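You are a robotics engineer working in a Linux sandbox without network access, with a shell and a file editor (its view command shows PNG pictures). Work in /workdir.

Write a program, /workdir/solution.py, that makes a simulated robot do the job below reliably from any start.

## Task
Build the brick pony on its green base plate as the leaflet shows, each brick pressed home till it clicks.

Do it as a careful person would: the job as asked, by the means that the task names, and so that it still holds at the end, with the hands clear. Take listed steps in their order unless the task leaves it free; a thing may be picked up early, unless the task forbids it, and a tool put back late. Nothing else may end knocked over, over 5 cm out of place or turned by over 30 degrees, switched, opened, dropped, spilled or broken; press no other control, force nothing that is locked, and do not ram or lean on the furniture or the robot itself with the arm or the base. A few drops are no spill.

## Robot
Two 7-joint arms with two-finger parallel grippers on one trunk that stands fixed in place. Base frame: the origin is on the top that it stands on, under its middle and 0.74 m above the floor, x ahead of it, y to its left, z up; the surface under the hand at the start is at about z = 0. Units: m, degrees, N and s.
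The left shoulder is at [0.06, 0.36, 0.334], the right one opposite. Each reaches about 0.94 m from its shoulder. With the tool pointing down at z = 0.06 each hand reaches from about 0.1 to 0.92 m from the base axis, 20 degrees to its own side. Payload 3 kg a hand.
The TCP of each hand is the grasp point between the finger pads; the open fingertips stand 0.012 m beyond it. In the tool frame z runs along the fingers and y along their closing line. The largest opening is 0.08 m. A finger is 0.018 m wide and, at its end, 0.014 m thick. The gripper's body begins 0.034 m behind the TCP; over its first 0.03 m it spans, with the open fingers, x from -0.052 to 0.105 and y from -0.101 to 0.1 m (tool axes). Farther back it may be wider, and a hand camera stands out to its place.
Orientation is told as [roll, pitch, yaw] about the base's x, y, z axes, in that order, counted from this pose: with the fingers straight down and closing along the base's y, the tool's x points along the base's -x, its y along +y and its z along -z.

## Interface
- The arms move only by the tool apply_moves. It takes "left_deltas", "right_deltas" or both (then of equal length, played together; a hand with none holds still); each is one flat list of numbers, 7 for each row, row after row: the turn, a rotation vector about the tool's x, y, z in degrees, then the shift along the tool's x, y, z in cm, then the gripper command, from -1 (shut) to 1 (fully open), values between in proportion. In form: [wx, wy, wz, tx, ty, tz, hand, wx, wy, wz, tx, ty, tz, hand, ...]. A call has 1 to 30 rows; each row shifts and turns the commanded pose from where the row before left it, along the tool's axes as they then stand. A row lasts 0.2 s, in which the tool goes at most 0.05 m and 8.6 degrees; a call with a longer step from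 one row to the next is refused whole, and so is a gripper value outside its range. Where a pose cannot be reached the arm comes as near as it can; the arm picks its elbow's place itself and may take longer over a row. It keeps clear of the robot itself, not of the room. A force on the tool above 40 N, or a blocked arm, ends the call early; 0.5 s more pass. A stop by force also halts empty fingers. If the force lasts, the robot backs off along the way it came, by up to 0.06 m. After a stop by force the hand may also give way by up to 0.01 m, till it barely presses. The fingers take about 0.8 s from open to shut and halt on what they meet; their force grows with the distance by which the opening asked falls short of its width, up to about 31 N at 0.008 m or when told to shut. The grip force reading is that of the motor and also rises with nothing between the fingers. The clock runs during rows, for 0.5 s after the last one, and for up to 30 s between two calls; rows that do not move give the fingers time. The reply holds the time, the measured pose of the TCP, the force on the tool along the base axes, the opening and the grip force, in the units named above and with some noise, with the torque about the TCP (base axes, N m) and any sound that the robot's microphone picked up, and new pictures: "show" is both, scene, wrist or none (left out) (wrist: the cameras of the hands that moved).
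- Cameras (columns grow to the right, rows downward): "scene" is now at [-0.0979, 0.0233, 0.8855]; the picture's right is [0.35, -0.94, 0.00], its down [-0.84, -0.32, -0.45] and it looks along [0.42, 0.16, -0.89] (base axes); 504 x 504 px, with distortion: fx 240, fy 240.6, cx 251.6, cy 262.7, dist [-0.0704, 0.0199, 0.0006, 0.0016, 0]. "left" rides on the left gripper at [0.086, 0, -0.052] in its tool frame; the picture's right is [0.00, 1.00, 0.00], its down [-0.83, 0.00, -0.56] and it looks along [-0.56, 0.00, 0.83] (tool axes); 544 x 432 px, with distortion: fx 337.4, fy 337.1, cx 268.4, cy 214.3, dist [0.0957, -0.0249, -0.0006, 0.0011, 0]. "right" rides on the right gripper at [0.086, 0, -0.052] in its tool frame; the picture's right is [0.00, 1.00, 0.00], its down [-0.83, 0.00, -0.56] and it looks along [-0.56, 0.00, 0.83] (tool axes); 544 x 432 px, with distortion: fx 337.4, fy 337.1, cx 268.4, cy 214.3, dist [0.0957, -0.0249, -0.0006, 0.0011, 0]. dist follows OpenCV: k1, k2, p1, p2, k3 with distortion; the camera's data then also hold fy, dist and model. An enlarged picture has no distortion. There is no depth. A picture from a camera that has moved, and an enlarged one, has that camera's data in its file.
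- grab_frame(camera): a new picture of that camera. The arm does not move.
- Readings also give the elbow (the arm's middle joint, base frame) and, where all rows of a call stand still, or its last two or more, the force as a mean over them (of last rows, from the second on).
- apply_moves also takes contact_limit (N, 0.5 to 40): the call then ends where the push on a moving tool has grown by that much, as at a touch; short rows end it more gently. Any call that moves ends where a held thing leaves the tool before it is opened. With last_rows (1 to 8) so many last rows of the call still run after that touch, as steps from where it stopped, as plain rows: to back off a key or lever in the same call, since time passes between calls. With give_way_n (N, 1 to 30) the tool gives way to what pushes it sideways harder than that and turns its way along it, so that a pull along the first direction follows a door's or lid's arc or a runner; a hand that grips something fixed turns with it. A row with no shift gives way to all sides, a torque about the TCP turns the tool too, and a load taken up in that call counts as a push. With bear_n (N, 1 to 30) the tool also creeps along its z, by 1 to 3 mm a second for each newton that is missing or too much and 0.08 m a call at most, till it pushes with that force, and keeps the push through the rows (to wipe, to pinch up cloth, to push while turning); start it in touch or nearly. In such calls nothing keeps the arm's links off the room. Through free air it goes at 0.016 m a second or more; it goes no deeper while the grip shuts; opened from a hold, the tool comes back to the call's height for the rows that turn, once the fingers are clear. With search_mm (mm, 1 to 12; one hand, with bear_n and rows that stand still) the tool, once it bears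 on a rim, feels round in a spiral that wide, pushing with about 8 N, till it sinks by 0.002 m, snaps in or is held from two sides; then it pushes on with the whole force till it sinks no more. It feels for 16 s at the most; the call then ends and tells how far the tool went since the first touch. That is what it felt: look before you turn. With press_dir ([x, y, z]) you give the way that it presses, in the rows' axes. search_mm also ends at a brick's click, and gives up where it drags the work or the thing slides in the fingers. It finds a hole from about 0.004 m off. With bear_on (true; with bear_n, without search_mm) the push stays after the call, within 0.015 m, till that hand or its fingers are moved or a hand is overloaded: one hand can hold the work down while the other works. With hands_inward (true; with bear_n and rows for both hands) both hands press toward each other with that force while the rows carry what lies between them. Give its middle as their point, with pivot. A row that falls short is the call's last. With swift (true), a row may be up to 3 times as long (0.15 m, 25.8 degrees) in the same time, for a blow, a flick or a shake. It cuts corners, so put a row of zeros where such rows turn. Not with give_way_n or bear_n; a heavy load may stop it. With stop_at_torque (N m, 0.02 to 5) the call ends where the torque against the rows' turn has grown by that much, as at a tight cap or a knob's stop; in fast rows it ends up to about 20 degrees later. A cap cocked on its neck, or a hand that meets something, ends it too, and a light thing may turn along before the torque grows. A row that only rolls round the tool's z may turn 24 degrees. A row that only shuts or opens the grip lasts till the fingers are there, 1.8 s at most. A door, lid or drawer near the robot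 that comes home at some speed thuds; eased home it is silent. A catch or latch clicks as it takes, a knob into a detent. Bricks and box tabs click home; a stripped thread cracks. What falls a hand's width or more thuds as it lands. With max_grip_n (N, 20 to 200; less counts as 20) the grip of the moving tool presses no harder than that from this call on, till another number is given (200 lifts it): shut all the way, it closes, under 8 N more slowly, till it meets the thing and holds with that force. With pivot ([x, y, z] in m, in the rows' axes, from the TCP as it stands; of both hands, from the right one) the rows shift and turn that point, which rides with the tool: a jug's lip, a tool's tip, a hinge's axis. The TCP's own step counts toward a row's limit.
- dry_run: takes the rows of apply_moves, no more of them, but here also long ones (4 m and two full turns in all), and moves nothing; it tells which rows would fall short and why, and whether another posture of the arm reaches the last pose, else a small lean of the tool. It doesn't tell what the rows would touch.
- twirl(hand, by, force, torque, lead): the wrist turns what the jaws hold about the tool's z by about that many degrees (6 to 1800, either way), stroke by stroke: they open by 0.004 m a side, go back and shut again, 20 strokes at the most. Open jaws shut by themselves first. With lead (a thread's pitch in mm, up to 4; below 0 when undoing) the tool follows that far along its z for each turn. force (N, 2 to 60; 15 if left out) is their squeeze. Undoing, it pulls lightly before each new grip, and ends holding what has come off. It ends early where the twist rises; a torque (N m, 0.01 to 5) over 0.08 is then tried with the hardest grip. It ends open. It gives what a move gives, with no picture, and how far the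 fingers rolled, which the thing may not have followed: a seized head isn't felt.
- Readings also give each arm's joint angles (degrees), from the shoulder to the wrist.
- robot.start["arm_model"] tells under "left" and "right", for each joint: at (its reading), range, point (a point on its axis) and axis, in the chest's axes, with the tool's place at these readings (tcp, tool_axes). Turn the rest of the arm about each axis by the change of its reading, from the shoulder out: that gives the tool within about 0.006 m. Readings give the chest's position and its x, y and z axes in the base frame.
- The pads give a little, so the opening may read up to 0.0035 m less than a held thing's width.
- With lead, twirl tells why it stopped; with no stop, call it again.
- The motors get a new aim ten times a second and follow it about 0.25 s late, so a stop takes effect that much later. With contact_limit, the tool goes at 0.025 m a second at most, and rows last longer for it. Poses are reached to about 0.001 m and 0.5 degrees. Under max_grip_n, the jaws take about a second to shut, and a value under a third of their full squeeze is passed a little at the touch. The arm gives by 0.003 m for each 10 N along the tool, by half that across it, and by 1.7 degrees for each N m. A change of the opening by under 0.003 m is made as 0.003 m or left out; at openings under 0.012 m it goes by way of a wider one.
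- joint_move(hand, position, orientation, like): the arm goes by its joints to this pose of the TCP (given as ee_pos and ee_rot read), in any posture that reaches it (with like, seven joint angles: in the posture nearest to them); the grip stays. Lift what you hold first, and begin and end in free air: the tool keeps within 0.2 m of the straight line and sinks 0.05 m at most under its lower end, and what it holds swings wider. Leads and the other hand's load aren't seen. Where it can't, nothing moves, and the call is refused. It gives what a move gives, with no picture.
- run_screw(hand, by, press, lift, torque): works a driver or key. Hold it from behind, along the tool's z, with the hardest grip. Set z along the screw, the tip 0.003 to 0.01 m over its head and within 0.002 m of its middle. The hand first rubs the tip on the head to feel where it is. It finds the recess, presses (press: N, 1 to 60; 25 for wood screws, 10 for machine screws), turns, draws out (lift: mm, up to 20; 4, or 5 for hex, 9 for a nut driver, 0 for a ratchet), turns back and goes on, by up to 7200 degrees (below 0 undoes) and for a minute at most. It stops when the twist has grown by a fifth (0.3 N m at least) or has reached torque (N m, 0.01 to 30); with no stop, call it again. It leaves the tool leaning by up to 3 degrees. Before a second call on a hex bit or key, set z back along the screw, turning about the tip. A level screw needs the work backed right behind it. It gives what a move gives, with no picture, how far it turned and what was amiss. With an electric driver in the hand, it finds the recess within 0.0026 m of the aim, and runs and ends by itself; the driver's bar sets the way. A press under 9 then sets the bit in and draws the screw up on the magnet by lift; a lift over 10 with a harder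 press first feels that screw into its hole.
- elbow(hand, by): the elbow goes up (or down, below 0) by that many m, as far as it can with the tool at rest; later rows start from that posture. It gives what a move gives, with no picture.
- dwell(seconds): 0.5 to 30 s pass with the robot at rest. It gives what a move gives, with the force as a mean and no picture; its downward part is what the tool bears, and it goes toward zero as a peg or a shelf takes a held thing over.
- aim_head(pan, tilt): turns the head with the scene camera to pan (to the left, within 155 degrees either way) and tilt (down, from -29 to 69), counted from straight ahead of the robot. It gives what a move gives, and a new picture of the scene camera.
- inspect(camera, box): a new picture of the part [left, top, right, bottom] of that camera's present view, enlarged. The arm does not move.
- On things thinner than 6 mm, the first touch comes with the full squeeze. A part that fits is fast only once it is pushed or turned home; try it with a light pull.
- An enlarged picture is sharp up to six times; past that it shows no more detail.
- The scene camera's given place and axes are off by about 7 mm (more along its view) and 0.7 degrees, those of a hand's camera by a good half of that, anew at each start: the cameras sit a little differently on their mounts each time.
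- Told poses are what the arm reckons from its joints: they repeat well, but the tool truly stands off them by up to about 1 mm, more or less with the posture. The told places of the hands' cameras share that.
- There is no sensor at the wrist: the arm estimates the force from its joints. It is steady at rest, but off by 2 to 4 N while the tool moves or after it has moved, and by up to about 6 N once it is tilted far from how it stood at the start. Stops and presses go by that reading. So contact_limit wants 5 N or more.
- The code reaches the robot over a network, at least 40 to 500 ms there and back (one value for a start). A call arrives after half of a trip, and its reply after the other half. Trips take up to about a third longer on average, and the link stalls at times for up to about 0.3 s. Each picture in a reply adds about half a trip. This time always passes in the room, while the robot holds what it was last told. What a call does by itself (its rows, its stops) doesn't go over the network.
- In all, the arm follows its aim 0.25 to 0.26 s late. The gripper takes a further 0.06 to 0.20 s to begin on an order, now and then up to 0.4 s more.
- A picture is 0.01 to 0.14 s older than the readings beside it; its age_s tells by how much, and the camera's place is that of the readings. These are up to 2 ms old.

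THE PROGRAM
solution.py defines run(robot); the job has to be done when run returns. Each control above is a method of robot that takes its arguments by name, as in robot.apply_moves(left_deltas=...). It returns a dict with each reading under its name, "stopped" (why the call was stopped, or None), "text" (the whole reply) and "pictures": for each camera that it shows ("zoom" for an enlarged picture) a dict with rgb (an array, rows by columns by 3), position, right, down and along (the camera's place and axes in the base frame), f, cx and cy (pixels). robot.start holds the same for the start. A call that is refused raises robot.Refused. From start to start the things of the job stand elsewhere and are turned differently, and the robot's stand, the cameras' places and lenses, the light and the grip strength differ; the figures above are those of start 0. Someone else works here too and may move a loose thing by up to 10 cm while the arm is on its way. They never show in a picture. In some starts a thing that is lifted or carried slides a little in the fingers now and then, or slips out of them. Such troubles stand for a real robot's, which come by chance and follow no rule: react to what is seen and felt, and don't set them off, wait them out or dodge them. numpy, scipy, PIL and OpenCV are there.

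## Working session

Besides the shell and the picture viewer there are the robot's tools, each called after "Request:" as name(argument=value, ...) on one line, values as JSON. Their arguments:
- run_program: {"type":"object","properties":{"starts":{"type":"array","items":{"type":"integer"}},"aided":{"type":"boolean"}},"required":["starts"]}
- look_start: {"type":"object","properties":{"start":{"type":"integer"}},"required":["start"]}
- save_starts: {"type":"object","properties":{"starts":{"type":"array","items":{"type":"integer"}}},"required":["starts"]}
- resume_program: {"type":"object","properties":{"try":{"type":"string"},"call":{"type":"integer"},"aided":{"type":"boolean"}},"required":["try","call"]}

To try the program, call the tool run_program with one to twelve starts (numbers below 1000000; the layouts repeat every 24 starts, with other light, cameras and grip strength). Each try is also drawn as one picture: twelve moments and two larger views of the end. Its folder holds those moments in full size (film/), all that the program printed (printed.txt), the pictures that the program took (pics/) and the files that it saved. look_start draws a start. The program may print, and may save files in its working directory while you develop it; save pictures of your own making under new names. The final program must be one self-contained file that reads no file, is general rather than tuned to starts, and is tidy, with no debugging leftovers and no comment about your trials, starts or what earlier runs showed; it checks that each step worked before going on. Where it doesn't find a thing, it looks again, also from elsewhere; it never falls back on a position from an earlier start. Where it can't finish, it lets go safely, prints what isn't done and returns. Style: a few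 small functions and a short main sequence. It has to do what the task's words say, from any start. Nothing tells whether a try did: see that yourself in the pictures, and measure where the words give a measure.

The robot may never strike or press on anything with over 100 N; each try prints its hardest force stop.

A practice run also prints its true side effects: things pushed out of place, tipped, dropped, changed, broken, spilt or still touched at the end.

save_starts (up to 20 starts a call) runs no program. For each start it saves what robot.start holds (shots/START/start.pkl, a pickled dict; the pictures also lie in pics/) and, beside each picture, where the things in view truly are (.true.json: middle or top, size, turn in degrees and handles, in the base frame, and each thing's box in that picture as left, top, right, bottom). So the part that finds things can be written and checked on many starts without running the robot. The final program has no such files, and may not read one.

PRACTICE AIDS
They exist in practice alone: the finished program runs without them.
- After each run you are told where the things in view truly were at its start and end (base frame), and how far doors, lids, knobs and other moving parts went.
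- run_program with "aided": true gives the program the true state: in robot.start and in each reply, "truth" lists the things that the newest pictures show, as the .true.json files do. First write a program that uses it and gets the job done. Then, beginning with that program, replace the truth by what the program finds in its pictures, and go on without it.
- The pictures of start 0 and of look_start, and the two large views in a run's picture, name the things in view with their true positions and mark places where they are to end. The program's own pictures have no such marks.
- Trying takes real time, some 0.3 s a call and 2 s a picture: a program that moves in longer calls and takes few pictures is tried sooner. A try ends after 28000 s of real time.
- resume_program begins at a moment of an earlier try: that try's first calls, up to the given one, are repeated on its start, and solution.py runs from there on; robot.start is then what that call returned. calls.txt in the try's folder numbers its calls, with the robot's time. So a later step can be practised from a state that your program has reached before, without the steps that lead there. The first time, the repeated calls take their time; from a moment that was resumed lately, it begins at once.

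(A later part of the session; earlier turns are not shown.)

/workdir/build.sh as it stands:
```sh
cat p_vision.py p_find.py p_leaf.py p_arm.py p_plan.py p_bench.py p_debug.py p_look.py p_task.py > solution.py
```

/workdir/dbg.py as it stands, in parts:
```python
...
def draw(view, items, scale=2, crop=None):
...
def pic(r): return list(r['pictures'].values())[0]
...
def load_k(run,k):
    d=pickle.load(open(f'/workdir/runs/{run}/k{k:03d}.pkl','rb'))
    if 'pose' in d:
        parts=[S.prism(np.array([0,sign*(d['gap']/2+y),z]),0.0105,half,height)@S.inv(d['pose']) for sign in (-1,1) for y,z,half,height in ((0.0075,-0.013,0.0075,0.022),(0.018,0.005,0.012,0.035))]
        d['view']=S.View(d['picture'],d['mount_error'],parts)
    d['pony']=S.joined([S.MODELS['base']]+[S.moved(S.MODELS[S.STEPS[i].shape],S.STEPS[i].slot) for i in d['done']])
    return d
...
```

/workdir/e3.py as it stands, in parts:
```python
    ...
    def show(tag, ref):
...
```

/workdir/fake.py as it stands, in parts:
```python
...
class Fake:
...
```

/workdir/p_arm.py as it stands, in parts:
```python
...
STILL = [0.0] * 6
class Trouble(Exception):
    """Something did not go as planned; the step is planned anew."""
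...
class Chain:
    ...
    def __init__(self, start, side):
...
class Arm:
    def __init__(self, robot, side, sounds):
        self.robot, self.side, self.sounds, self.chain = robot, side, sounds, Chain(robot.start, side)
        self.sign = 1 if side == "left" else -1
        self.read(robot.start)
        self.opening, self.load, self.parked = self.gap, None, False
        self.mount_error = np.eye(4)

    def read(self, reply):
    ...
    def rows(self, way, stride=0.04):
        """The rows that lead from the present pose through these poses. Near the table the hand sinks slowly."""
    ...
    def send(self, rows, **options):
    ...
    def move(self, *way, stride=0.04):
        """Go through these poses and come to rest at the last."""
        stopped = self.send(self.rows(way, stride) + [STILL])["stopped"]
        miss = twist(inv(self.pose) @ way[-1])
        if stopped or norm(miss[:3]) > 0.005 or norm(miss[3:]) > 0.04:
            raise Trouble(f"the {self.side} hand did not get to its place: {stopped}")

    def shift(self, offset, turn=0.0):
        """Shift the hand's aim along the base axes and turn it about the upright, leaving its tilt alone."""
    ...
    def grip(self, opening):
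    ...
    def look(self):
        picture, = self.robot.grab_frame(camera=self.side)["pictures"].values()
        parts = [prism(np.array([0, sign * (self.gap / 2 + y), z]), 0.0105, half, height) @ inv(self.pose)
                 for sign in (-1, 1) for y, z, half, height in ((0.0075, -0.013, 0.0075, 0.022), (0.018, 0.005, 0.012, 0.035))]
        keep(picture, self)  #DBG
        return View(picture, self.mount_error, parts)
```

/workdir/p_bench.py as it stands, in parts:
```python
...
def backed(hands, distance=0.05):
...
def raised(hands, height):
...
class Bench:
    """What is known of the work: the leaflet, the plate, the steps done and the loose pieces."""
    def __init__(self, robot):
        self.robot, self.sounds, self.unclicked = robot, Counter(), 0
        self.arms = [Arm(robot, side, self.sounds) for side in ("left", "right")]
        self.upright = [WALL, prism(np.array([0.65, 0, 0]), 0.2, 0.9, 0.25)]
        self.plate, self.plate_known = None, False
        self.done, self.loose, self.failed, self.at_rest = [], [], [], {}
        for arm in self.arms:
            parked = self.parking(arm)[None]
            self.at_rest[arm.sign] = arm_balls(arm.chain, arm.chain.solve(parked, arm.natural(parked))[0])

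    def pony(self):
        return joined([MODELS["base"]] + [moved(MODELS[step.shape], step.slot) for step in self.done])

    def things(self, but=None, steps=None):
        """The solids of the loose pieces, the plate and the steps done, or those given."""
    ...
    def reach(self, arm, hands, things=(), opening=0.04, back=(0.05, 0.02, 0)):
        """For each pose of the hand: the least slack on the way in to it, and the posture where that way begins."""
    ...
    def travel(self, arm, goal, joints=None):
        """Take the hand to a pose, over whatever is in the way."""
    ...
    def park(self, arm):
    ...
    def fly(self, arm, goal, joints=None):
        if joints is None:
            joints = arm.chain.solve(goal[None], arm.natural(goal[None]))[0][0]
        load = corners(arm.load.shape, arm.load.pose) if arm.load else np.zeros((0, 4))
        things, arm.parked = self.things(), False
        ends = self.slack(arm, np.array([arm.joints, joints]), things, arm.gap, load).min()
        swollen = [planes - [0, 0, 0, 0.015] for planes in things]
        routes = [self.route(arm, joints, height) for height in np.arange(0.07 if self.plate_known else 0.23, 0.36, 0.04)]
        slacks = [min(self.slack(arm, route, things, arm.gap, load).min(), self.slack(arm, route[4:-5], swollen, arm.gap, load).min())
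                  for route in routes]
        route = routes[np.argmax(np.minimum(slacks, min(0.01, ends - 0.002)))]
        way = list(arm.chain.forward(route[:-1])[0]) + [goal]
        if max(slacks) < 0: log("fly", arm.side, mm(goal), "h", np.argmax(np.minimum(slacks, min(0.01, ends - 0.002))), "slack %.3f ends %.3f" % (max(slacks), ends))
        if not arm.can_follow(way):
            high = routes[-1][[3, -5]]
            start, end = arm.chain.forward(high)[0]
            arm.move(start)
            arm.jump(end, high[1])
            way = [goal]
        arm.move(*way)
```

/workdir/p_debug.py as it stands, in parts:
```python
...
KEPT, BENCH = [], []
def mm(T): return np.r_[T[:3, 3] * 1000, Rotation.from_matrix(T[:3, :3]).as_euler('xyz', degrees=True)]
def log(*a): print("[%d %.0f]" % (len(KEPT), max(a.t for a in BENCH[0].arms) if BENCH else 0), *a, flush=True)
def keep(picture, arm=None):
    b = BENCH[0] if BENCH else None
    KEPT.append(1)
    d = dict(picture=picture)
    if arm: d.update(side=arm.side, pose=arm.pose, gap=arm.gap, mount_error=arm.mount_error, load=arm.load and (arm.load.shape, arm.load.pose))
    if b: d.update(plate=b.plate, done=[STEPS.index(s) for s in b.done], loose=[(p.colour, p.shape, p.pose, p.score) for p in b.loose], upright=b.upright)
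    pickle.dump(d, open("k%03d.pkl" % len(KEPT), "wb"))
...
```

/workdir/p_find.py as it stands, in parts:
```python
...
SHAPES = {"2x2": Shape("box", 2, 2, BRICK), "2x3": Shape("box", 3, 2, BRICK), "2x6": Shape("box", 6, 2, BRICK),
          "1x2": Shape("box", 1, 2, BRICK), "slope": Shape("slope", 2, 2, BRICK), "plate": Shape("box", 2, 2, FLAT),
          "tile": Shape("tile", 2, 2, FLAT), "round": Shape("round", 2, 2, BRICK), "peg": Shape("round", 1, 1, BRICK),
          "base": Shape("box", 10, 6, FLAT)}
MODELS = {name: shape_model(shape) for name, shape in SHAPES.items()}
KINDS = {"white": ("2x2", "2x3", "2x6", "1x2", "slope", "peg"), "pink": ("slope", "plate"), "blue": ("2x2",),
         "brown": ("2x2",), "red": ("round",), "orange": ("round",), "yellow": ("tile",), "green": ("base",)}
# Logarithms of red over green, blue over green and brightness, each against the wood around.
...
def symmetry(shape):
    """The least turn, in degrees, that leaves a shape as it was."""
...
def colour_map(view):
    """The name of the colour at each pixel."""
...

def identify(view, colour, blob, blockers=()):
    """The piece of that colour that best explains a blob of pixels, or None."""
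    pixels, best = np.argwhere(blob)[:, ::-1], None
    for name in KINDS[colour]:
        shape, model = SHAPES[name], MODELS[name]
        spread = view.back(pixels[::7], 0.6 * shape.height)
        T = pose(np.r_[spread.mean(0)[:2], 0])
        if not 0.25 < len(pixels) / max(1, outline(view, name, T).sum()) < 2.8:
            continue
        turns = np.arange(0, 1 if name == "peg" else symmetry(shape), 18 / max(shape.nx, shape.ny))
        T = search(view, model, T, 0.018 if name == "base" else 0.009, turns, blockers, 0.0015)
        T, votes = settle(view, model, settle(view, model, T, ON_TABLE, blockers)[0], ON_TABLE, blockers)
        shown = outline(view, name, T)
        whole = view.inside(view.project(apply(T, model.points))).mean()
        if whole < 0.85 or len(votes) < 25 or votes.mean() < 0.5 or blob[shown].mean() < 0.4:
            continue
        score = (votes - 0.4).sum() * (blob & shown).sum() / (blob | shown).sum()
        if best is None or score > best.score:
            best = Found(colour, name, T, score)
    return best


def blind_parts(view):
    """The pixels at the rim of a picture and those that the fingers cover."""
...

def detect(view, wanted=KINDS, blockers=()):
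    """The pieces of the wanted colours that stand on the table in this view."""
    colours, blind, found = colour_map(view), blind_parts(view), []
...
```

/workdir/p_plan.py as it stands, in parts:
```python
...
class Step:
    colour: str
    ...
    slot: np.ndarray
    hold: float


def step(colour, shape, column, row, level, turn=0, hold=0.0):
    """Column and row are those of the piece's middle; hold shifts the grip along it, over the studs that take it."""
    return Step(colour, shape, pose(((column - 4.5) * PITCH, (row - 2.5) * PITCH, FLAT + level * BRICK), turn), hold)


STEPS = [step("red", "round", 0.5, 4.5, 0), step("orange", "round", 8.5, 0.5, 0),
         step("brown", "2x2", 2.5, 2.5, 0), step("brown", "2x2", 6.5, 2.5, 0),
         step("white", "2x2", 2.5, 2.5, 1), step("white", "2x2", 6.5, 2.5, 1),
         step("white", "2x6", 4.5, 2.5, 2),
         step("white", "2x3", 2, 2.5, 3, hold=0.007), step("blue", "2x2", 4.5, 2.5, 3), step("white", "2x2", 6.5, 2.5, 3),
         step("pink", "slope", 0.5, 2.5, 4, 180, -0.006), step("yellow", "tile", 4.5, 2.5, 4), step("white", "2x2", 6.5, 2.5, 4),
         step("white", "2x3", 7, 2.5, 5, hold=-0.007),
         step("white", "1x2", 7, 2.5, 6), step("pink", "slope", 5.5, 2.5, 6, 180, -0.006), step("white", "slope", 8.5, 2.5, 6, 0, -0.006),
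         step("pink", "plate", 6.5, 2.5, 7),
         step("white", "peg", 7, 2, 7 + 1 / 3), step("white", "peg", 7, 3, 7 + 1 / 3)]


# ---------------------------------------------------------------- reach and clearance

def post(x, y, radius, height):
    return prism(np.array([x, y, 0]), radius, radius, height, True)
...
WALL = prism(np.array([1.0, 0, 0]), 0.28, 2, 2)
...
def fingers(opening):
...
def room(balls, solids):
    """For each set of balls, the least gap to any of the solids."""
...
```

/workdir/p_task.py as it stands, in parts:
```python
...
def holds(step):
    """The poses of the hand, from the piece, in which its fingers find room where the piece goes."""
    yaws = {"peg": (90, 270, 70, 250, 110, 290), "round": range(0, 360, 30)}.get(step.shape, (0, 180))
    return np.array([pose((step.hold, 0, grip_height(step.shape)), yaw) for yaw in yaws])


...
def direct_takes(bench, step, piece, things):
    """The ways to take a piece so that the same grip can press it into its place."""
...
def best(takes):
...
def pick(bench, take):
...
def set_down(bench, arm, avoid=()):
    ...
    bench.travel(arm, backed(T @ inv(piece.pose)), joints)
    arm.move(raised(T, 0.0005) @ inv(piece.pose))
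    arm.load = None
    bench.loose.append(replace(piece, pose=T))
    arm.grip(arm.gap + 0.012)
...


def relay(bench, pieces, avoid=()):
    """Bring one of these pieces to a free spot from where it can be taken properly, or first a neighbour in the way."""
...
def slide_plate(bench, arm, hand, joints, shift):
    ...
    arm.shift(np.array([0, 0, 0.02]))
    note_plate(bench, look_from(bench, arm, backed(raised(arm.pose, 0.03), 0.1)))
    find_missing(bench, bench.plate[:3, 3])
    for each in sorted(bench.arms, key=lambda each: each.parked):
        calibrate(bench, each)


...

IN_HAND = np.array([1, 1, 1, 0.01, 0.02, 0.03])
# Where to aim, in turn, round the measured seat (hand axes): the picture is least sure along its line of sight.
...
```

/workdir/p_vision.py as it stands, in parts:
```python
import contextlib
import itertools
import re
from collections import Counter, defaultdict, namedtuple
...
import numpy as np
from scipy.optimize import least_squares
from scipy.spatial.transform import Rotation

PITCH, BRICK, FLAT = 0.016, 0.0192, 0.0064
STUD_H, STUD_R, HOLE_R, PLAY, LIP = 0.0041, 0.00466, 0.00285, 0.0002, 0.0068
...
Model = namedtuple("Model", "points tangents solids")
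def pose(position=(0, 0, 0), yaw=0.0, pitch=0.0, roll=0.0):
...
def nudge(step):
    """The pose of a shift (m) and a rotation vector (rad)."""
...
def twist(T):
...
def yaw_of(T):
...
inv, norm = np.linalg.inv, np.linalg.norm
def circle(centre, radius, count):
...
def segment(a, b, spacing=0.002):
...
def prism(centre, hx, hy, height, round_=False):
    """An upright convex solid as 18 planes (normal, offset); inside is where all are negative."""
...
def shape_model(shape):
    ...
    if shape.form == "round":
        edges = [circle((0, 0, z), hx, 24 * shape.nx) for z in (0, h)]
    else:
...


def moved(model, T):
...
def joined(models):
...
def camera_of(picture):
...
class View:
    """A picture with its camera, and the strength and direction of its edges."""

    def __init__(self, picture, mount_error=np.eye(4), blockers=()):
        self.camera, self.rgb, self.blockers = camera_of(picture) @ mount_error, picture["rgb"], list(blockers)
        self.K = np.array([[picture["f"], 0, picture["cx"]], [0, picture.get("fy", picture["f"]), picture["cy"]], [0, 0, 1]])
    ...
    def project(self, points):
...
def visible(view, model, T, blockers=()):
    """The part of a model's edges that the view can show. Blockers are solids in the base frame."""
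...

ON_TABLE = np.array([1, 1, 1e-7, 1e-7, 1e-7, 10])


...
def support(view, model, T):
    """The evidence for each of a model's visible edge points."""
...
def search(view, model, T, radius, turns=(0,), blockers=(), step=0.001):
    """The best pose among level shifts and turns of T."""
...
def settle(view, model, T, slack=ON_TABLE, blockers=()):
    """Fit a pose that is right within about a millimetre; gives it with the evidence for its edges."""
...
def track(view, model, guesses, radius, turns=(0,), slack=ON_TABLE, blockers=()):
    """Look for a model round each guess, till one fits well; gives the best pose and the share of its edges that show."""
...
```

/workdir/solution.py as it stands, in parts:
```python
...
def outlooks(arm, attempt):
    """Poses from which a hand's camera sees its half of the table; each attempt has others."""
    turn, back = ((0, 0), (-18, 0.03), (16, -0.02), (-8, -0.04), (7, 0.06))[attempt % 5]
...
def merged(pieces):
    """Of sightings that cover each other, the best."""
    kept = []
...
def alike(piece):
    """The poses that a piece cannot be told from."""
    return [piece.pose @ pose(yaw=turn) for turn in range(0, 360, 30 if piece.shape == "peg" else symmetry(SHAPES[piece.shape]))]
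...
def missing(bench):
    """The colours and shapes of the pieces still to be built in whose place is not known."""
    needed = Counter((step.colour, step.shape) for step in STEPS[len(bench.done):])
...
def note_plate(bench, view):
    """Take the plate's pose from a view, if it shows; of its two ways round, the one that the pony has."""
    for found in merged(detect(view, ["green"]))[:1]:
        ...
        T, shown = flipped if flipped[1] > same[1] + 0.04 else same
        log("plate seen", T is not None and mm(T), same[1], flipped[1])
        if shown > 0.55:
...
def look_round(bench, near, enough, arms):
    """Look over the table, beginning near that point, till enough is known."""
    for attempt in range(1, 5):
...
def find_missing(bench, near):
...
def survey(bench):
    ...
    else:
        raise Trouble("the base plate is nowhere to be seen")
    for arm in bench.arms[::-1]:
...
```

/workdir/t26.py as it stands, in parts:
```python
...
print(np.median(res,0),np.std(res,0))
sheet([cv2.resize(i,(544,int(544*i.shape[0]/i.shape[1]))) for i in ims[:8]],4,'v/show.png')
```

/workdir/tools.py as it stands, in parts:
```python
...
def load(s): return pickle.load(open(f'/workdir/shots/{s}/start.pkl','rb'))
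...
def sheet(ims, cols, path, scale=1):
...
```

```bash
cd /workdir && mkdir -p old19 && cp p_*.py solution.py old19/
python - <<'EOF'
import re
def sub(f,a,b,n=1):
    s=open(f).read(); assert a in s,(f,a); open(f,'w').write(s.replace(a,b) if n==0 else s.replace(a,b,n))
sub('p_vision.py','from scipy.optimize import least_squares\n','')
sub('p_vision.py','circle((0, 0, z), hx, 24 * shape.nx)','circle((0, 0, z), hx - 0.00025, 24 * shape.nx)')
sub('p_vision.py','''    def __init__(self, picture, mount_error=np.eye(4), blockers=()):
        self.camera, self.rgb, self.blockers = camera_of(picture) @ mount_error, picture["rgb"], list(blockers)''',
'''    def __init__(self, picture, camera, blockers=()):
        self.camera, self.rgb, self.blockers = camera, picture["rgb"], list(blockers)''')
open('p_leaf.py','w').write('''

def wire_model(lines, spacing, solids=np.zeros((0, 18, 4))):
    return Model(*(np.concatenate(part) for part in zip(*(segment(a, b, spacing) for a, b in lines))), solids)


def leaflet_model():
    """The folded card: its foot lies along y, and its page leans back towards x."""
    half, back, high, deep = 0.2125, 0.157, 0.26, 0.195
    corners = [(0, -half, 0), (0, half, 0), (back, half, high), (back, -half, high)]
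    solid = prism(np.array([deep / 2, 0, 0]), deep / 2, half, high)
    solid[8] = np.array([-high, 0, back, 0]) / np.hypot(high, back)
    return wire_model(zip(corners, corners[1:] + corners[:1]), 0.008, solid[None])


def pads_model(gap):
    """The edges of the finger pads that the hand's camera sees."""
    tip, top, near, far = -0.00934, 0.0059, -0.009, 0.0085
    lines = np.array([((near, 0.001, tip), (near, 0.0142, tip)), ((near, 0.0093, tip), (near, 0.0093, top)),
                      ((near, 0.0142, tip), (near, 0.0142, top)), ((near, 0, top), (near, 0.0081, top)),
                      ((near, 0.0081, top), (far, 0.0081, top)), ((far, 0.0081, top), (far, 0, top))]) + [0, gap / 2, 0]
    return wire_model([*lines, *lines * [1, -1, 1]], 0.001)


LEAFLET = leaflet_model()


def find_leaflet(view, known=None):
    """The leaflet's pose: the known one, unless another fits clearly better."""
    seeds = [pose((x, y, 0)) for x in (0.39, 0.47, 0.55, 0.63) for y in np.arange(-0.48, 0.5, 0.08)]
    rough = [search(view, LEAFLET, T, 0.058, range(-24, 25, 3), step=0.007) for T in seeds]
    fine = [search(view, LEAFLET, T, 0.008, (-1.5, -0.75, 0, 0.75, 1.5), step=0.002) for T in rough]
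    return max(fine + [known] * (known is not None),
               key=lambda T: support(view, visible(view, LEAFLET, T), T).sum() + 25 * (T is known))
''')
sub('p_arm.py','        self.mount_error = np.eye(4)\n','        self.camera = inv(self.pose) @ camera_of(robot.start["pictures"][side])\n')
sub('p_arm.py','''        stopped = self.send(self.rows(way, stride) + [STILL])["stopped"]
        miss = twist(inv(self.pose) @ way[-1])
        if stopped or norm(miss[:3]) > 0.005 or norm(miss[3:]) > 0.04:
            raise Trouble(f"the {self.side} hand did not get to its place: {stopped}")
''','''        for poses in (way, way[-1:], way[-1:]):
            stopped = self.send(self.rows(poses, stride) + [STILL])["stopped"]
            miss = twist(inv(self.pose) @ way[-1])
            if stopped:
                break
            if norm(miss[:3]) < 0.003 and norm(miss[3:]) < 0.02:
                return
            log("short", mm(inv(self.pose) @ way[-1]), self.force)
        raise Trouble(f"the {self.side} hand did not get to its place: {stopped}")
''')
sub('p_arm.py','return View(picture, self.mount_error, parts)','return View(picture, self.pose @ self.camera, parts)')
sub('p_debug.py','mount_error=arm.mount_error','camera=arm.camera')
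sub('p_debug.py','upright=b.upright','leaflet=b.leaflet')
sub('dbg.py',"d['view']=S.View(d['picture'],d['mount_error'],parts)","d['view']=S.View(d['picture'],d['pose']@d['camera'] if 'camera' in d else S.camera_of(d['picture'])@d['mount_error'],parts)")
sub('p_plan.py','''    hold: float


def step(colour, shape, column, row, level, turn=0, hold=0.0):
    """Column and row are those of the piece's middle; hold shifts the grip along it, over the studs that take it."""
    return Step(colour, shape, pose(((column - 4.5) * PITCH, (row - 2.5) * PITCH, FLAT + level * BRICK), turn), hold)
''','''    studs: int
    hold: float


def step(colour, shape, column, row, level, studs=4, hold=0.0, turn=0):
    """Column and row are those of the piece's middle; hold shifts the grip along it, over the studs that take it."""
    return Step(colour, shape, pose(((column - 4.5) * PITCH, (row - 2.5) * PITCH, FLAT + level * BRICK), turn), studs, hold)
''')
s=open('p_plan.py').read()
a=s.index('STEPS = ['); b=s.index('# ---------------------------------------------------------------- reach')
s=s[:a]+'''STEPS = [step("red", "round", 0.5, 4.5, 0), step("orange", "round", 8.5, 0.5, 0),
         step("brown", "2x2", 2.5, 2.5, 0), step("brown", "2x2", 6.5, 2.5, 0),
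         step("white", "2x2", 2.5, 2.5, 1), step("white", "2x2", 6.5, 2.5, 1),
         step("white", "2x6", 4.5, 2.5, 2, studs=8),
         step("white", "2x3", 2, 2.5, 3, hold=0.007), step("blue", "2x2", 4.5, 2.5, 3), step("white", "2x2", 6.5, 2.5, 3),
         step("pink", "slope", 0.5, 2.5, 4, studs=2, hold=-0.006, turn=180), step("yellow", "tile", 4.5, 2.5, 4),
         step("white", "2x2", 6.5, 2.5, 4),
         step("white", "2x3", 7, 2.5, 5, hold=-0.007),
         step("white", "1x2", 7, 2.5, 6, studs=2), step("pink", "slope", 5.5, 2.5, 6, studs=2, hold=-0.006, turn=180),
         step("white", "slope", 8.5, 2.5, 6, studs=2, hold=-0.006),
         step("pink", "plate", 6.5, 2.5, 7),
         step("white", "peg", 7, 2, 7 + 1 / 3, studs=1), step("white", "peg", 7, 3, 7 + 1 / 3, studs=1)]


'''+s[b:]
open('p_plan.py','w').write(s)
sub('p_bench.py','''        self.robot, self.sounds, self.unclicked = robot, Counter(), 0''','''        self.robot, self.sounds = robot, Counter()''')
sub('p_bench.py','''        self.upright = [WALL, prism(np.array([0.65, 0, 0]), 0.2, 0.9, 0.25)]
''','''        self.leaflet, self.scene_error = None, np.eye(4)
''')
sub('p_bench.py','''    def pony(self):''','''    @property
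    def upright(self):
        """The wall and the leaflet, or all the room that it may take up."""
        return [WALL, prism(np.array([0.65, 0, 0]), 0.2, 0.9, 0.25) if self.leaflet is None else LEAFLET.solids[0] @ inv(self.leaflet)]

    def unclicked(self):
        """How many joints of the steps done have not been heard to click, or have popped since."""
        return len(self.done) + self.sounds["pop"] - self.sounds["click"]

    def pony(self):''')
sub('p_bench.py','swollen = [planes - [0, 0, 0, 0.015] for planes in things]','swollen = [planes - [0, 0, 0, 0.015] for planes in things] + [self.upright[1] - [0, 0, 0, 0.025]]')
EOF
cat > p_look.py <<'EOF'


# ---------------------------------------------------------------- looking

# Where each hand looks from: bearing, distance from its shoulder and lean, for the left arm.
OUTLOOKS = ((80, 0.31, 38), (32, 0.38, 36), (-8, 0.32, 40), (-36, 0.49, 34), (-66, 0.34, 38))


def within_reach(bench, arm, hands, margin=0.0):
    """Of these poses, those that the open hand can take, each as (arm, pose, posture)."""
    slack, joints = bench.reach(arm, np.array(hands), bench.things(), 0.08, (0,))
    return [(arm, hand, posture) for hand, posture, spare in zip(hands, joints, slack) if spare > margin]


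def outlooks(bench, arm, attempt):
    """Poses from which a hand's camera sees its half of the table; each attempt has others."""
    turn, back = ((0, 0), (-18, 0.03), (16, -0.02), (-8, -0.04), (7, 0.06))[attempt]
    foot = arm.chain.points[0] * [1, 1, 0]
    return within_reach(bench, arm, [pose(foot, arm.sign * (bearing + turn)) @ pose((distance - back, 0, 0.27), 0, lean + 100 * back)
                                     for bearing, distance, lean in OUTLOOKS])


def look_from(bench, arm, hand, joints):
    bench.travel(arm, hand, joints)
    return arm.look()


def close_looks(bench, point, distance):
    """Views of a point from near by, one after the other."""
    for arm in sorted(bench.arms, key=lambda arm: arm.parked):
        hands = [pose(point, arm.bearing(point) + turn, lean) @ pose((-0.025, 0, distance))
                 for lean in (15, 30, 45, 0) for turn in (0, 60, -60)]
        for outlook in within_reach(bench, arm, hands, 0.01)[:2]:
            yield look_from(bench, *outlook)


def overlap(a, b):
    return min(room(corners(one.shape, one.pose)[None], [solid(two.shape, two.pose)])[0] for one, two in ((a, b), (b, a))) < -0.002


def merged(pieces):
    """Of sightings that cover each other, the best."""
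    kept = []
    for piece in sorted(pieces, key=lambda piece: -piece.score):
        if not any(overlap(piece, other) for other in kept):
            kept.append(piece)
    return kept


def alike(piece):
    """The poses that a piece cannot be told from."""
    return [piece.pose @ pose(yaw=turn) for turn in range(0, 360, 30 if piece.shape == "peg" else symmetry(SHAPES[piece.shape]))]


def level(T):
    return pose(T[:3, 3] * [1, 1, 0], yaw_of(T))


def calibrate(arm, views):
    """Find how the hand's camera sits on its mount from where it shows the finger pads, and put the views right."""
    guesses, fits = [pose((0, 0, 0.002 * z)) for z in (0, 1, -1, 2, -2, 3, -3, 4, -4)], []
    for view in views:
        in_hand = copy.copy(view)
        in_hand.camera, in_hand.blockers = arm.camera, []
        fits.append(track(in_hand, pads_model(arm.gap), guesses, 0.012, slack=np.repeat([1, 0.002], 3)))
    log("pads", arm.side, [(mm(T), round(float(shown), 2)) for T, shown in fits if T is not None])
    fits = [twist(T) for T, shown in fits if shown > 0.6]
    if not fits:
        raise Trouble(f"the {arm.side} camera does not show its fingers")
    told, arm.camera = arm.camera, inv(nudge(np.median(fits, 0))) @ arm.camera
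    for view in views:
        view.camera = view.camera @ inv(told) @ arm.camera


def missing(bench):
    """The colours and shapes of the pieces still to be built in whose place is not known."""
    needed = Counter((step.colour, step.shape) for step in STEPS[len(bench.done):])
    return needed - Counter((piece.colour, piece.shape) for piece in bench.loose)


def note_plate(bench, view):
    """Take the plate's pose from a view, if it shows; of its two ways round, the one that the pony has."""
    for ways in plate_guesses(view):
        if bench.plate is not None:
            ways.sort(key=lambda T: abs(yaw_of(inv(bench.plate) @ T)))
        same, flipped = (track(view, bench.pony(), [T], 0.026, range(-8, 9, 2), NEARLY_FLAT) for T in ways)
        T, shown = flipped if flipped[1] > same[1] + 0.04 and bench.done else same
        log("plate seen", T is not None and mm(T), same[1], flipped[1])
        if shown > 0.45:
            bench.plate, bench.plate_known = level(T), True
            return True


def note(bench, view):
    if not bench.plate_known:
        note_plate(bench, view)
    view.blockers += bench.things()[len(bench.loose):]
    bench.loose = merged(bench.loose + detect(view))


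def look_round(bench, near, enough, arms):
    """Look over the table, beginning near that point, till enough is known."""
    for attempt in range(5):
        ahead = [outlook for arm in arms if not enough() for outlook in outlooks(bench, arm, attempt)]
        for outlook in sorted(ahead, key=lambda outlook: (outlook[0].parked, norm(outlook[1][:2, 3] - near[:2]))):
            if not enough():
                log("missing", dict(missing(bench)), bench.plate_known)
                note(bench, look_from(bench, *outlook))


def find_plate(bench, near, arms):
    """Look round for the plate if its place is not known, then take its exact pose from near by."""
    look_round(bench, near, lambda: bench.plate_known, arms)
    if not bench.plate_known:
        raise Trouble("the base plate is nowhere to be seen")
    top = bench.done[-1].slot[2, 3] if bench.done else 0
    any(note_plate(bench, view) for view in close_looks(bench, bench.plate[:3, 3], 0.11 + top))


def scene_picture(bench):
    picture, = bench.robot.inspect(camera="scene", box=[100, 110, 404, 414])["pictures"].values()
    keep(picture)  #DBG
    return picture


def note_leaflet(bench, picture, known=None):
    unprinted = dict(picture, rgb=cv2.morphologyEx(picture["rgb"], cv2.MORPH_CLOSE, np.ones((5, 5))))
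    bench.leaflet = find_leaflet(View(unprinted, bench.scene_error @ camera_of(picture)), known)
    if bench.leaflet is not known: log("LEAFLET", mm(bench.leaflet))


def survey(bench):
    """Find the leaflet, the plate and the loose pieces, and how the three cameras truly sit."""
    for arm in bench.arms:
        bench.park(arm)
    bench.robot.aim_head(pan=0, tilt=58)
    picture, middle = scene_picture(bench), pose((0.3, 0, 0))
    note_leaflet(bench, picture)
    for arm in bench.arms:
        views = [look_from(bench, *outlook) for outlook in outlooks(bench, arm, 0)]
        calibrate(arm, views)
        for view in views:
            note(bench, view)
    find_plate(bench, middle[:3, 3], bench.arms)
    look_round(bench, middle[:3, 3], lambda: not missing(bench), bench.arms)
    log("loose", len(bench.loose), [(p.colour, p.shape, int(p.score)) for p in bench.loose])
    parts = [("base", bench.plate)] + [(piece.shape, piece.pose) for piece in bench.loose]
    spread = joined([moved(MODELS[shape], inv(middle) @ T) for shape, T in parts])
    bench.scene_error = middle @ inv(search(View(picture, camera_of(picture)), spread, middle, 0.032, np.arange(-1.5, 2, 0.5), step=0.002))
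    note_leaflet(bench, picture)
    return True
EOF
python - <<'EOF'
def sub(f,a,b,n=1):
    s=open(f).read(); assert a in s,(f,a); open(f,'w').write(s.replace(a,b) if n==0 else s.replace(a,b,n))
sub('/workdir/p_vision.py','import contextlib\n','import contextlib\nimport copy\n')
sub('/workdir/p_vision.py','ON_TABLE = np.array([1, 1, 1e-7, 1e-7, 1e-7, 10])\n','''# How far a guess of a pose may be off: along its x, y and z, and about them.
ON_TABLE = np.array([1, 1, 1e-7, 1e-7, 1e-7, 10])
NEARLY_FLAT = np.array([1, 1, 0.002, 0.01, 0.01, 10])
''')
f='/workdir/p_find.py'
sub(f,', "yellow": ("tile",), "green": ("base",)}',', "yellow": ("tile",)}')
sub(f,'def identify(view, colour, blob, blockers=()):','def identify(view, colour, blob):')
sub(f,'''        T = search(view, model, T, 0.018 if name == "base" else 0.009, turns, blockers, 0.0015)
        T, votes = settle(view, model, settle(view, model, T, ON_TABLE, blockers)[0], ON_TABLE, blockers)
''','''        T, votes = settle(view, model, settle(view, model, search(view, model, T, 0.009, turns, step=0.0015))[0])
''')
s=open(f).read()
s=s[:s.index('def detect(')]+'''def blobs(colours, colour, gap=3):
    """The patches of a colour that have bare wood round them."""
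    mask = cv2.morphologyEx((colours == colour).astype(np.uint8), cv2.MORPH_OPEN if gap > 3 else cv2.MORPH_CLOSE, np.ones((3, 3)))
    mask = cv2.morphologyEx(mask, cv2.MORPH_CLOSE, np.ones((gap, gap)))
    count, labels, stats, _ = cv2.connectedComponentsWithStats(cv2.morphologyEx(mask, cv2.MORPH_OPEN, np.ones((4, 4))))
    for blob in (labels == i for i in range(1, count) if stats[i, cv2.CC_STAT_AREA] > 50):
        around = (cv2.dilate(blob.astype(np.uint8), np.ones((25, 25))) > 0) & ~blob
        if np.mean(colours[around] == "wood") > 0.15:
            yield blob


def detect(view):
    """The pieces that stand on the table in this view."""
    colours, blind = colour_map(view), blind_parts(view)
    found = [identify(view, colour, blob) for colour in KINDS for blob in blobs(colours, colour) if not blind[blob].any()]
    return [piece for piece in found if piece]


def plate_guesses(view):
    """For each green patch of about the plate's size, the plate's pose both ways round."""
    for blob in blobs(colour_map(view), "green", 45):
        spread = 1000 * view.back(np.argwhere(blob)[::5, ::-1], FLAT)[:, :2]
        (x, y), (length, breadth), turn = cv2.minAreaRect(spread.astype(np.float32))
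        if 135 < max(length, breadth) < 190 and 75 < min(length, breadth) < 125:
            yield [pose((x / 1000, y / 1000, 0), turn + 90 * (breadth > length) + flip) for flip in (0, 180)]
'''
open(f,'w').write(s)

f='/workdir/p_task.py'
sub(f,'"peg": (90, 270, 70, 250, 110, 290)','"peg": (90, 270)')
sub(f,'''    arm.move(raised(T, 0.0005) @ inv(piece.pose))
    arm.load = None
''','''    arm.send(arm.rows([T @ inv(piece.pose)]) + [STILL], contact_limit=12)
    if arm.gap < 0.008 or (arm.pose @ piece.pose)[2, 3] > 0.008:
        raise Trouble("the piece did not come down on the table")
    arm.load = None
''')
sub(f,'''    note_plate(bench, look_from(bench, arm, backed(raised(arm.pose, 0.03), 0.1)))
    find_missing(bench, bench.plate[:3, 3])
    for each in sorted(bench.arms, key=lambda each: each.parked):
        calibrate(bench, each)
''','''    bench.plate_known = any(note_plate(bench, view) for view in close_looks(bench, bench.plate[:3, 3], 0.11))
    if not bench.plate_known:
        raise Trouble("the plate has not followed the hand")
''')
s=open(f).read()
s=s[:s.index('IN_HAND = ')]+'''IN_HAND = np.array([1, 1, 1, 0.005, 0.005, 0.03])
SWUNG = np.array([1, 1, 1, 0.005, 0.1, 0.03])
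ON_PONY = np.array([1, 1, 1e-4, 0.002, 0.002, 0.003])
# Where to aim, in turn, round the measured seat (hand axes).
AIMS = 0.0006 * np.array([(0, 0, 0), (0, 0, 0), (0, 1, 0), (0, -1, 0), (1, 0, 0), (-1, 0, 0), (0, 0, 0)])


def sight_held(arm, view):
    """Measure the held piece, which may have slid or swung in the fingers."""
    model, turns = MODELS[arm.load.shape], (0,) if arm.load.shape == "peg" else range(-4, 5, 2)
    slid, swung = ([arm.pose @ pose((0, 0, -0.002 * down), 0, swing) @ arm.load.pose
                    for swing in swings for down in (0, 1, -1, 2, 3, 4)] for swings in ((0,), (5, -5, 12, -12)))
    T, shown = track(view, model, slid, 0.003, turns, IN_HAND)
    if shown < 0.66:
        other, better = track(view, model, swung, 0.004, turns, SWUNG if abs(arm.load.pose[0, 0]) > 0.7 else SWUNG[[0, 1, 2, 4, 3, 5]])
        log("swung?", other is not None and mm(inv(arm.pose) @ other @ inv(arm.load.pose)), "%.2f %.2f" % (better, shown))
        T, shown = (other, better) if better > shown + 0.1 else (T, shown)
    log("held", T is not None and mm(inv(arm.pose) @ T @ inv(arm.load.pose)), "%.2f" % shown)
    if shown < 0.5:
        raise Trouble("the piece has slid too far in the fingers")
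    arm.load.pose = inv(arm.pose) @ T


def sight_seat(bench, arm, view, step, lifts=(0,)):
    """The pose that the held piece is to take, from the bricks round its place, and whether the pony hangs from it."""
    pony, held = bench.pony(), MODELS[arm.load.shape].solids @ inv(arm.pose @ arm.load.pose)
    plate, shown = track(view, pony, [raised(bench.plate, lift) for lift in lifts], 0.005, (-1, 0, 1), NEARLY_FLAT, held)
    if shown < 0.55:
        log("plate", plate is not None and mm(inv(bench.plate) @ plate), "%.2f" % shown)
        bench.plate_known = False
        raise Trouble("the pony is not where it was")
    points, tangents, solids = moved(pony, inv(step.slot))
    near = norm(points, axis=1) < 0.045
    seat, close = track(view, Model(points[near], tangents[near], solids), [plate @ step.slot], 0.003, (0,), ON_PONY, held)
    log("plate", mm(inv(bench.plate) @ plate), "%.2f" % shown, "near", seat is not None and mm(inv(plate @ step.slot) @ seat)[[0, 1, 5]], "%.2f" % close)
    seat, bench.plate = seat if close > 0.5 else plate @ step.slot, level(plate)
    hangs = len(lifts) > 1 and seat[2, 3] - step.slot[2, 3] > 0.0025
    return bench.plate @ step.slot if hangs else seat, hangs


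def line_up(arm, goal):
    """Bring the held piece as near to a pose as the arm's finest steps allow; gives what remains."""
    for tries_left in (3, 2, 1, 0):
        piece = arm.pose @ arm.load.pose
        miss, turn = (goal - piece)[:3, 3], yaw_of(inv(piece) @ goal) * (arm.load.shape != "peg")
        if not tries_left or abs(miss).max() < 0.0006 and abs(turn) < 0.35:
            log("  miss", 3 - tries_left, miss * 1000, "%.2f" % turn, mm(inv(goal) @ piece)[3:5], arm.force)
            return miss
        arm.shift(miss.round(3), round(2 * turn) / 2)


def press(bench, arm, seat, limit):
    """Set the held piece on its studs and push, with that force at most, till it clicks. Gives how high it then stands."""
    miss = line_up(arm, raised(seat, STUD_H + 0.002))
    push, at_rest = np.r_[(miss[:2] / 0.7).round(3), -0.004], arm.force[2]
    for _ in range(16):
        stopped = arm.shift(push)["stopped"]
        height = (inv(seat) @ arm.pose @ arm.load.pose)[2, 3]
        spare = min(limit + at_rest + 4 * (height < 0.0018), 35) - arm.force[2]
        log("  push", mm(inv(seat) @ arm.pose @ arm.load.pose), arm.force)
        if stopped or spare < 0 or height < -0.003 or bench.unclicked() < 0 and height < 0.0015:
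            break
        push = np.array([0, 0, -0.002 if spare > 8 else -0.001])
    return height


def seat_piece(bench, arm, step):
    """Try round the step's place, a little harder each time, till the held piece has clicked or sticks there."""
    view, clicks = arm.look(), bench.sounds["click"]
    sight_held(arm, view)
    seat, _ = sight_seat(bench, arm, view, step)
    aside = pose(0.0015 * np.sign(step.slot - (bench.done or [step])[-1].slot)[:3, 3] * [1, 1, 0])
    for attempt in range(len(AIMS) + 1):
        arm.move(raised(seat @ aside if not attempt else seat, STUD_H + 0.003) @ inv(arm.load.pose))
        seat, hangs = sight_seat(bench, arm, arm.look(), step, (0, 0.003, 0.006) if attempt else (0,))
        if hangs:
            return press(bench, arm, seat, 10 + 4 * step.studs)
        if attempt < len(AIMS):
            height = press(bench, arm, pose(arm.pose[:3, :3] @ AIMS[attempt]) @ seat, (4 + 3.4 * step.studs) * 1.04 ** attempt)
            if height < 0.0015 and bench.sounds["click"] > clicks:
                return
            arm.shift(np.array([0, 0, max(0, arm.force[2] - 2) * 0.0003]))
            if abs(height - STUD_H) < 0.0012:
                sight = (arm.camera - arm.load.pose)[:3, 3]
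                arm.load.pose = pose(sight * (STUD_H - height) / sight[2]) @ arm.load.pose
    raise Trouble("the piece did not click")


def mount(bench, arm, step):
    bench.travel(arm, raised(bench.plate @ step.slot, 0.032) @ inv(arm.load.pose))
    seat_piece(bench, arm, step)
    bench.done.append(step)
    arm.shift(np.array([0, 0, max(0, arm.force[2] - 4) * 0.0003]))
    arm.look()  #DBG
    log("seen", bench.unclicked(), arm.force)
    arm.load = None
    arm.grip(arm.gap + 0.01)
    arm.move(raised(arm.pose, 0.04), stride=0.02)


def build(bench, step):
    """Fetch a step's piece and press it home, or bring it nearer if that needs another grip. True once it is on."""
    if step in bench.done:
        return True
    log("=== step", len(bench.done), step.colour, step.shape)
    pieces = [piece for piece in bench.loose if (piece.colour, piece.shape) == (step.colour, step.shape)]
    if not pieces:
        raise Trouble(f"no {step.colour} {step.shape} is to be seen")
    note_leaflet(bench, scene_picture(bench), bench.leaflet)
    pieces = [piece for piece in pieces if piece.score > 0.4 * max(other.score for other in pieces)]
    takes = [take for piece in pieces for take in direct_takes(bench, step, piece, bench.things(piece))]
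    if not takes:
        return relay(bench, pieces)
    take = best(takes)
    pick(bench, take)
    mount(bench, take.arm, step)
    return True


def recover(bench):
    """Back off, put down what is still held, and find what has gone missing."""
    arm = min(bench.arms, key=lambda arm: arm.parked)
    near = arm.pose[:3, 3]
    arm.send([STILL] * 3)
    if arm.gap < 0.008:
        arm.load = None
    if not arm.load:
        arm.grip(arm.gap + 0.012)
    arm.move(backed(arm.pose, 0.04), stride=0.02)
    arm.look()  #DBG
    if arm.load:
        look_round(bench, near, lambda: bench.plate_known, [arm])
        set_down(bench, arm)
    if bench.plate is not None:
        find_plate(bench, near, bench.arms)
        look_round(bench, near, lambda: not missing(bench), bench.arms)


def persist(bench, job, *arguments):
    """Go on with a job till it is done, recovering from what goes wrong on the way."""
    troubled = 0
    for _ in range(14):
        try:
            if troubled % 2:
                troubled += 1
                recover(bench)
            if job(bench, *arguments):
                return
        except Trouble as trouble:
            log("TROUBLE", trouble)
            troubled += 1
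            if troubled > 6: raise  #DBG
    raise Trouble("gave up")


def run(robot):
    bench = Bench(robot)
    BENCH.append(bench)  #DBG
    try:
        persist(bench, survey)
        persist(bench, place_plate)
        persist(bench, clear_round_plate)
        for step in STEPS:
            persist(bench, build, step)
        for view in close_looks(bench, bench.plate[:3, 3], 0.26): note_plate(bench, view)  #DBG
    except Trouble as trouble:
        print("Not done:", trouble)
    for arm in bench.arms:
        if not arm.parked:
            with contextlib.suppress(Trouble):
                bench.park(arm)
    print("done", len(bench.done), bench.unclicked(), "." * 1200)  #DBG
'''
open(f,'w').write(s)
EOF
sh build.sh && cat > t27.py <<'EOF'
# offline survey on stored survey pictures: pad calibration + plate finding + detection
from dbg import *
import sys,time,json
from fake import Fake
np.set_printoptions(formatter={'float':lambda x:'%5.1f'%x},linewidth=200)
S.log=lambda *a: print('   ',*a) if a[0]=='plate seen' else None
for s in map(int,sys.argv[1:]):
    out=survey(s); b=S.Bench(Fake(S,s)); t=time.time(); print(s)
    for arm,rs in zip(b.arms,(out[2:7],out[7:12])):
        views=[]
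        for r in rs:
            arm.read(r); p=pic(r); arm.robot.grab_frame=lambda camera:{'pictures':{camera:p}}; S.keep=lambda *a:None
            views.append(arm.look())
        S.calibrate(arm,views)
        for v in views: S.note(b,v)
    tr=[x for x in json.load(open(f'shots/{s}/pics/000_scene.true.json'))['things'] if 'base' in x['name']]
    print('  plate',b.plate is not None and S.mm(b.plate)[[0,1,5]],[(x['centre'],x['yaw']) for x in tr],'loose',len(b.loose),dict(S.missing(b)),'%.0fs'%(time.time()-t),flush=True)
EOF
export OMP_NUM_THREADS=1; (python t27.py $(seq 0 11) > a.txt 2>&1 &  python t27.py $(seq 12 23) > b.txt 2>&1; wait); cat a.txt b.txt
```

```text
0
Traceback (most recent call last):
  File "/workdir/t27.py", line 12, in <module>
    arm.read(r); p=pic(r); arm.robot.grab_frame=lambda camera:{'pictures':{camera:p}}; S.keep=lambda *a:None
    ~~~~~~~~^^^
  File "/workdir/solution.py", line 469, in read
    self.pose, self.joints = pose(told["ee_pos"], *told["ee_rot"][::-1]), np.radians(told["joint angles"])
                                  ~~~~^^^^^^^^^^
KeyError: 'ee_pos'
12
Traceback (most recent call last):
  File "/workdir/t27.py", line 12, in <module>
    arm.read(r); p=pic(r); arm.robot.grab_frame=lambda camera:{'pictures':{camera:p}}; S.keep=lambda *a:None
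    ~~~~~~~~^^^
  File "/workdir/solution.py", line 469, in read
    self.pose, self.joints = pose(told["ee_pos"], *told["ee_rot"][::-1]), np.radians(told["joint angles"])
                                  ~~~~^^^^^^^^^^
KeyError: 'ee_pos'
```

```bash
cd /workdir && sed -i "s/arm.read(r); p=pic(r);/p=pic(r); arm.pose=S.camera_of(p)@S.inv(arm.camera);/" t27.py && export OMP_NUM_THREADS=1; (python t27.py $(seq 0 11) > a.txt 2>&1 &  python t27.py $(seq 12 23) > b.txt 2>&1; wait); cat a.txt b.txt | sed 's/plate seen \[.*\] \(0\.[0-9][0-9]\)[0-9]* \(0\.[0-9][0-9]\)[0-9]*/seen \1 \2/' | tr -s ' ' | paste -sd' ' | sed 's/s \([0-9]\)/s\n\1/g'
```

```text
0  seen 0.46 0.46  plate [ 72.1 210.7 1.4] [([0.072, 0.21, 0.005], 1.0)] loose 20 {} 16s
1  seen 0.59 0.59  plate [303.9 82.4 78.1] [([0.304, 0.082, 0.005], 78.0)] loose 19 {('white', '2x2'): 1} 12s
2  seen 0.81 0.81  plate [397.6 -107.0 16.4] [([0.398, -0.106, 0.005], 16.0)] loose 19 {('brown', '2x2'): 1, ('blue', '2x2'): 1} 13s
3  seen 0.72 0.72  plate [406.7 -103.4 175.8] [([0.408, -0.104, 0.005], -5.0)] loose 19 {('red', 'round'): 1} 13s
4  seen 0.57 0.57  plate [298.5 -187.9 102.4] [([0.297, -0.187, 0.005], -78.0)] loose 19 {('white', 'slope'): 1} 13s
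5  seen 0.55 0.55  plate [253.9 -28.1 117.1] [([0.255, -0.028, 0.005], -63.0)] loose 20 {} 14s
6  seen 0.71 0.71  plate [308.5 139.3 87.7] [([0.306, 0.141, 0.005], -92.0)] loose 20 {} 13s
7  seen 0.78 0.78  plate [330.0 -252.7 83.4] [([0.331, -0.252, 0.005], -96.0)] loose 20 {} 12s
8  seen 0.74 0.74  plate [374.2 177.1 174.3] [([0.377, 0.176, 0.005], -6.0)] loose 20 {} 15s
9  seen 0.76 0.76  plate [300.8 -112.5 0.3] [([0.303, -0.113, 0.005], -180.0)] loose 20 {} 11s
10  seen 0.79 0.79  plate [395.4 -260.7 55.3] [([0.396, -0.26, 0.005], 55.0)] loose 20 {} 14s
11  seen 0.68 0.68  plate [186.1 162.2 21.8] [([0.188, 0.164, 0.005], 22.0)] loose 20 {} 13s
12  seen 0.07 0.07  seen 0.69 0.69  plate [214.9 322.6 80.1] [([0.214, 0.325, 0.005], -100.0)] loose 18 {('pink', 'slope'): 1, ('yellow', 'tile'): 1} 16s
13  seen 0.83 0.83  plate [408.5 -60.6 133.6] [([0.411, -0.062, 0.005], -46.0)] loose 19 {('brown', '2x2'): 1} 15s
14  seen 0.81 0.81  plate [413.6 -223.0 96.3] [([0.411, -0.223, 0.005], -84.0)] loose 21 {} 17s
15  seen 0.60 0.60  plate [185.5 -197.0 22.6] [([0.185, -0.197, 0.005], 22.0)] loose 20 {} 17s
16  seen 0.74 0.74  plate [313.4 -114.3 97.6] [([0.314, -0.114, 0.005], -82.0)] loose 20 {} 15s
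17  seen 0.70 0.70  plate [283.3 -186.7 82.8] [([0.285, -0.188, 0.005], 83.0)] loose 20 {} 14s
18  seen 0.76 0.76  plate [410.6 -343.6 84.7] [([0.411, -0.345, 0.005], -95.0)] loose 20 {('white', '2x2'): 1} 15s
19  seen 0.08 0.09  seen 0.82 0.82  plate [297.1 -102.5 89.7] [([0.299, -0.103, 0.005], -90.0)] loose 19 {('yellow', 'tile'): 1} 13s
20  seen 0.67 0.67  plate [297.9 -11.4 113.8] [([0.296, -0.01, 0.005], 114.0)] loose 20 {} 12s
21  seen 0.81 0.81  plate [175.5 -38.5 8.7] [([0.179, -0.039, 0.005], 9.0)] loose 19 {('brown', '2x2'): 1} 13s
22  seen 0.74 0.74  plate [403.5 3.5 42.4] [([0.403, 0.004, 0.005], 43.0)] loose 20 {} 12s
23  seen 0.68 0.68  plate [350.3 -73.7 72.3] [([0.35, -0.075, 0.005], -108.0)] loose 19 {('orange', 'round'): 1} 11s
```

```bash
cd /workdir && cat > t28.py <<'EOF'
from dbg import *
import sys,time,json
from fake import Fake
np.set_printoptions(formatter={'float':lambda x:'%5.1f'%x},linewidth=200)
S.log=lambda *a:None
ims=[]
for s in map(int,sys.argv[1:]):
    out=survey(s); b=S.Bench(Fake(S,s)); allv=[]
    for arm,rs in zip(b.arms,(out[2:7],out[7:12])):
        views=[]
        for r in rs:
            p=pic(r); arm.pose=S.camera_of(p)@S.inv(arm.camera); arm.robot.grab_frame=lambda camera:{'pictures':{camera:p}}; S.keep=lambda *a:None
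            views.append(arm.look())
        S.calibrate(arm,views); allv+=views
        for v in views: S.note(b,v)
    tr=[x for x in json.load(open(f'shots/{s}/pics/000_scene.true.json'))['things'] if 'base' not in x['name']]
    def crop(c,txt):
        c=np.array(c); vs=sorted(allv,key=lambda v:S.norm(v.project(c[None])[0]-[272,190]))[:2]
        for v in vs:
            at=v.project(c[None])[0]; x,y=int(np.clip(at[0]-45,0,454)),int(np.clip(at[1]-45,0,342))
            im=draw(v,[(at[None],(255,0,0))],3,(x,y,x+90,y+90)).copy(); cv2.putText(im,txt,(2,12),0,0.42,(255,255,0),1); ims.append(im)
    for x in tr:
        near=[p for p in b.loose if S.norm(p.pose[:2,3]-x['centre'][:2])<0.012 and p.colour in x['name']]
        if not near: print(s,'missed',x['name'],x['centre']); crop(x['centre'],'%d miss %s'%(s,x['name'][:22]))
    extra=S.Counter((p.colour,p.shape) for p in b.loose)-S.Counter((q.colour,q.shape) for q in S.STEPS)
    for k in extra:
        p=min((p for p in b.loose if (p.colour,p.shape)==k),key=lambda p:p.score); print(s,'extra',k,p.pose[:2,3]*1000,p.score); crop(p.pose[:3,3],'%d extra %s %s'%(s,*k))
sheet(ims,6,'v/show.png')
EOF
export OMP_NUM_THREADS=1; python t28.py 1 2 3 4 12 13 14 18 19 21 23
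```

```text
1 missed white two-by-two brick [0.488, 0.474, 0.012]
2 missed brown two-by-two brick [0.393, 0.115, 0.012]
2 missed blue two-by-two brick [0.177, 0.004, 0.012]
2 extra ('white', '2x2') [ 60.5 137.6] 26.53606926336904
3 missed red round brick [0.136, 0.048, 0.012]
12 missed pink two-by-two sloped brick [0.479, 0.44, 0.012]
12 missed yellow two-by-two building tile [0.112, -0.06, 0.003]
13 missed brown two-by-two brick [0.509, 0.331, 0.012]
14 extra ('white', 'peg') [330.3 638.6] 6.383058097335542
18 extra ('white', 'slope') [415.5  73.0] 51.46834593387595
19 missed yellow two-by-two building tile [0.121, -0.071, 0.003]
21 missed brown two-by-two brick [0.473, 0.415, 0.012]
23 missed orange round brick [0.075, 0.185, 0.012]
```

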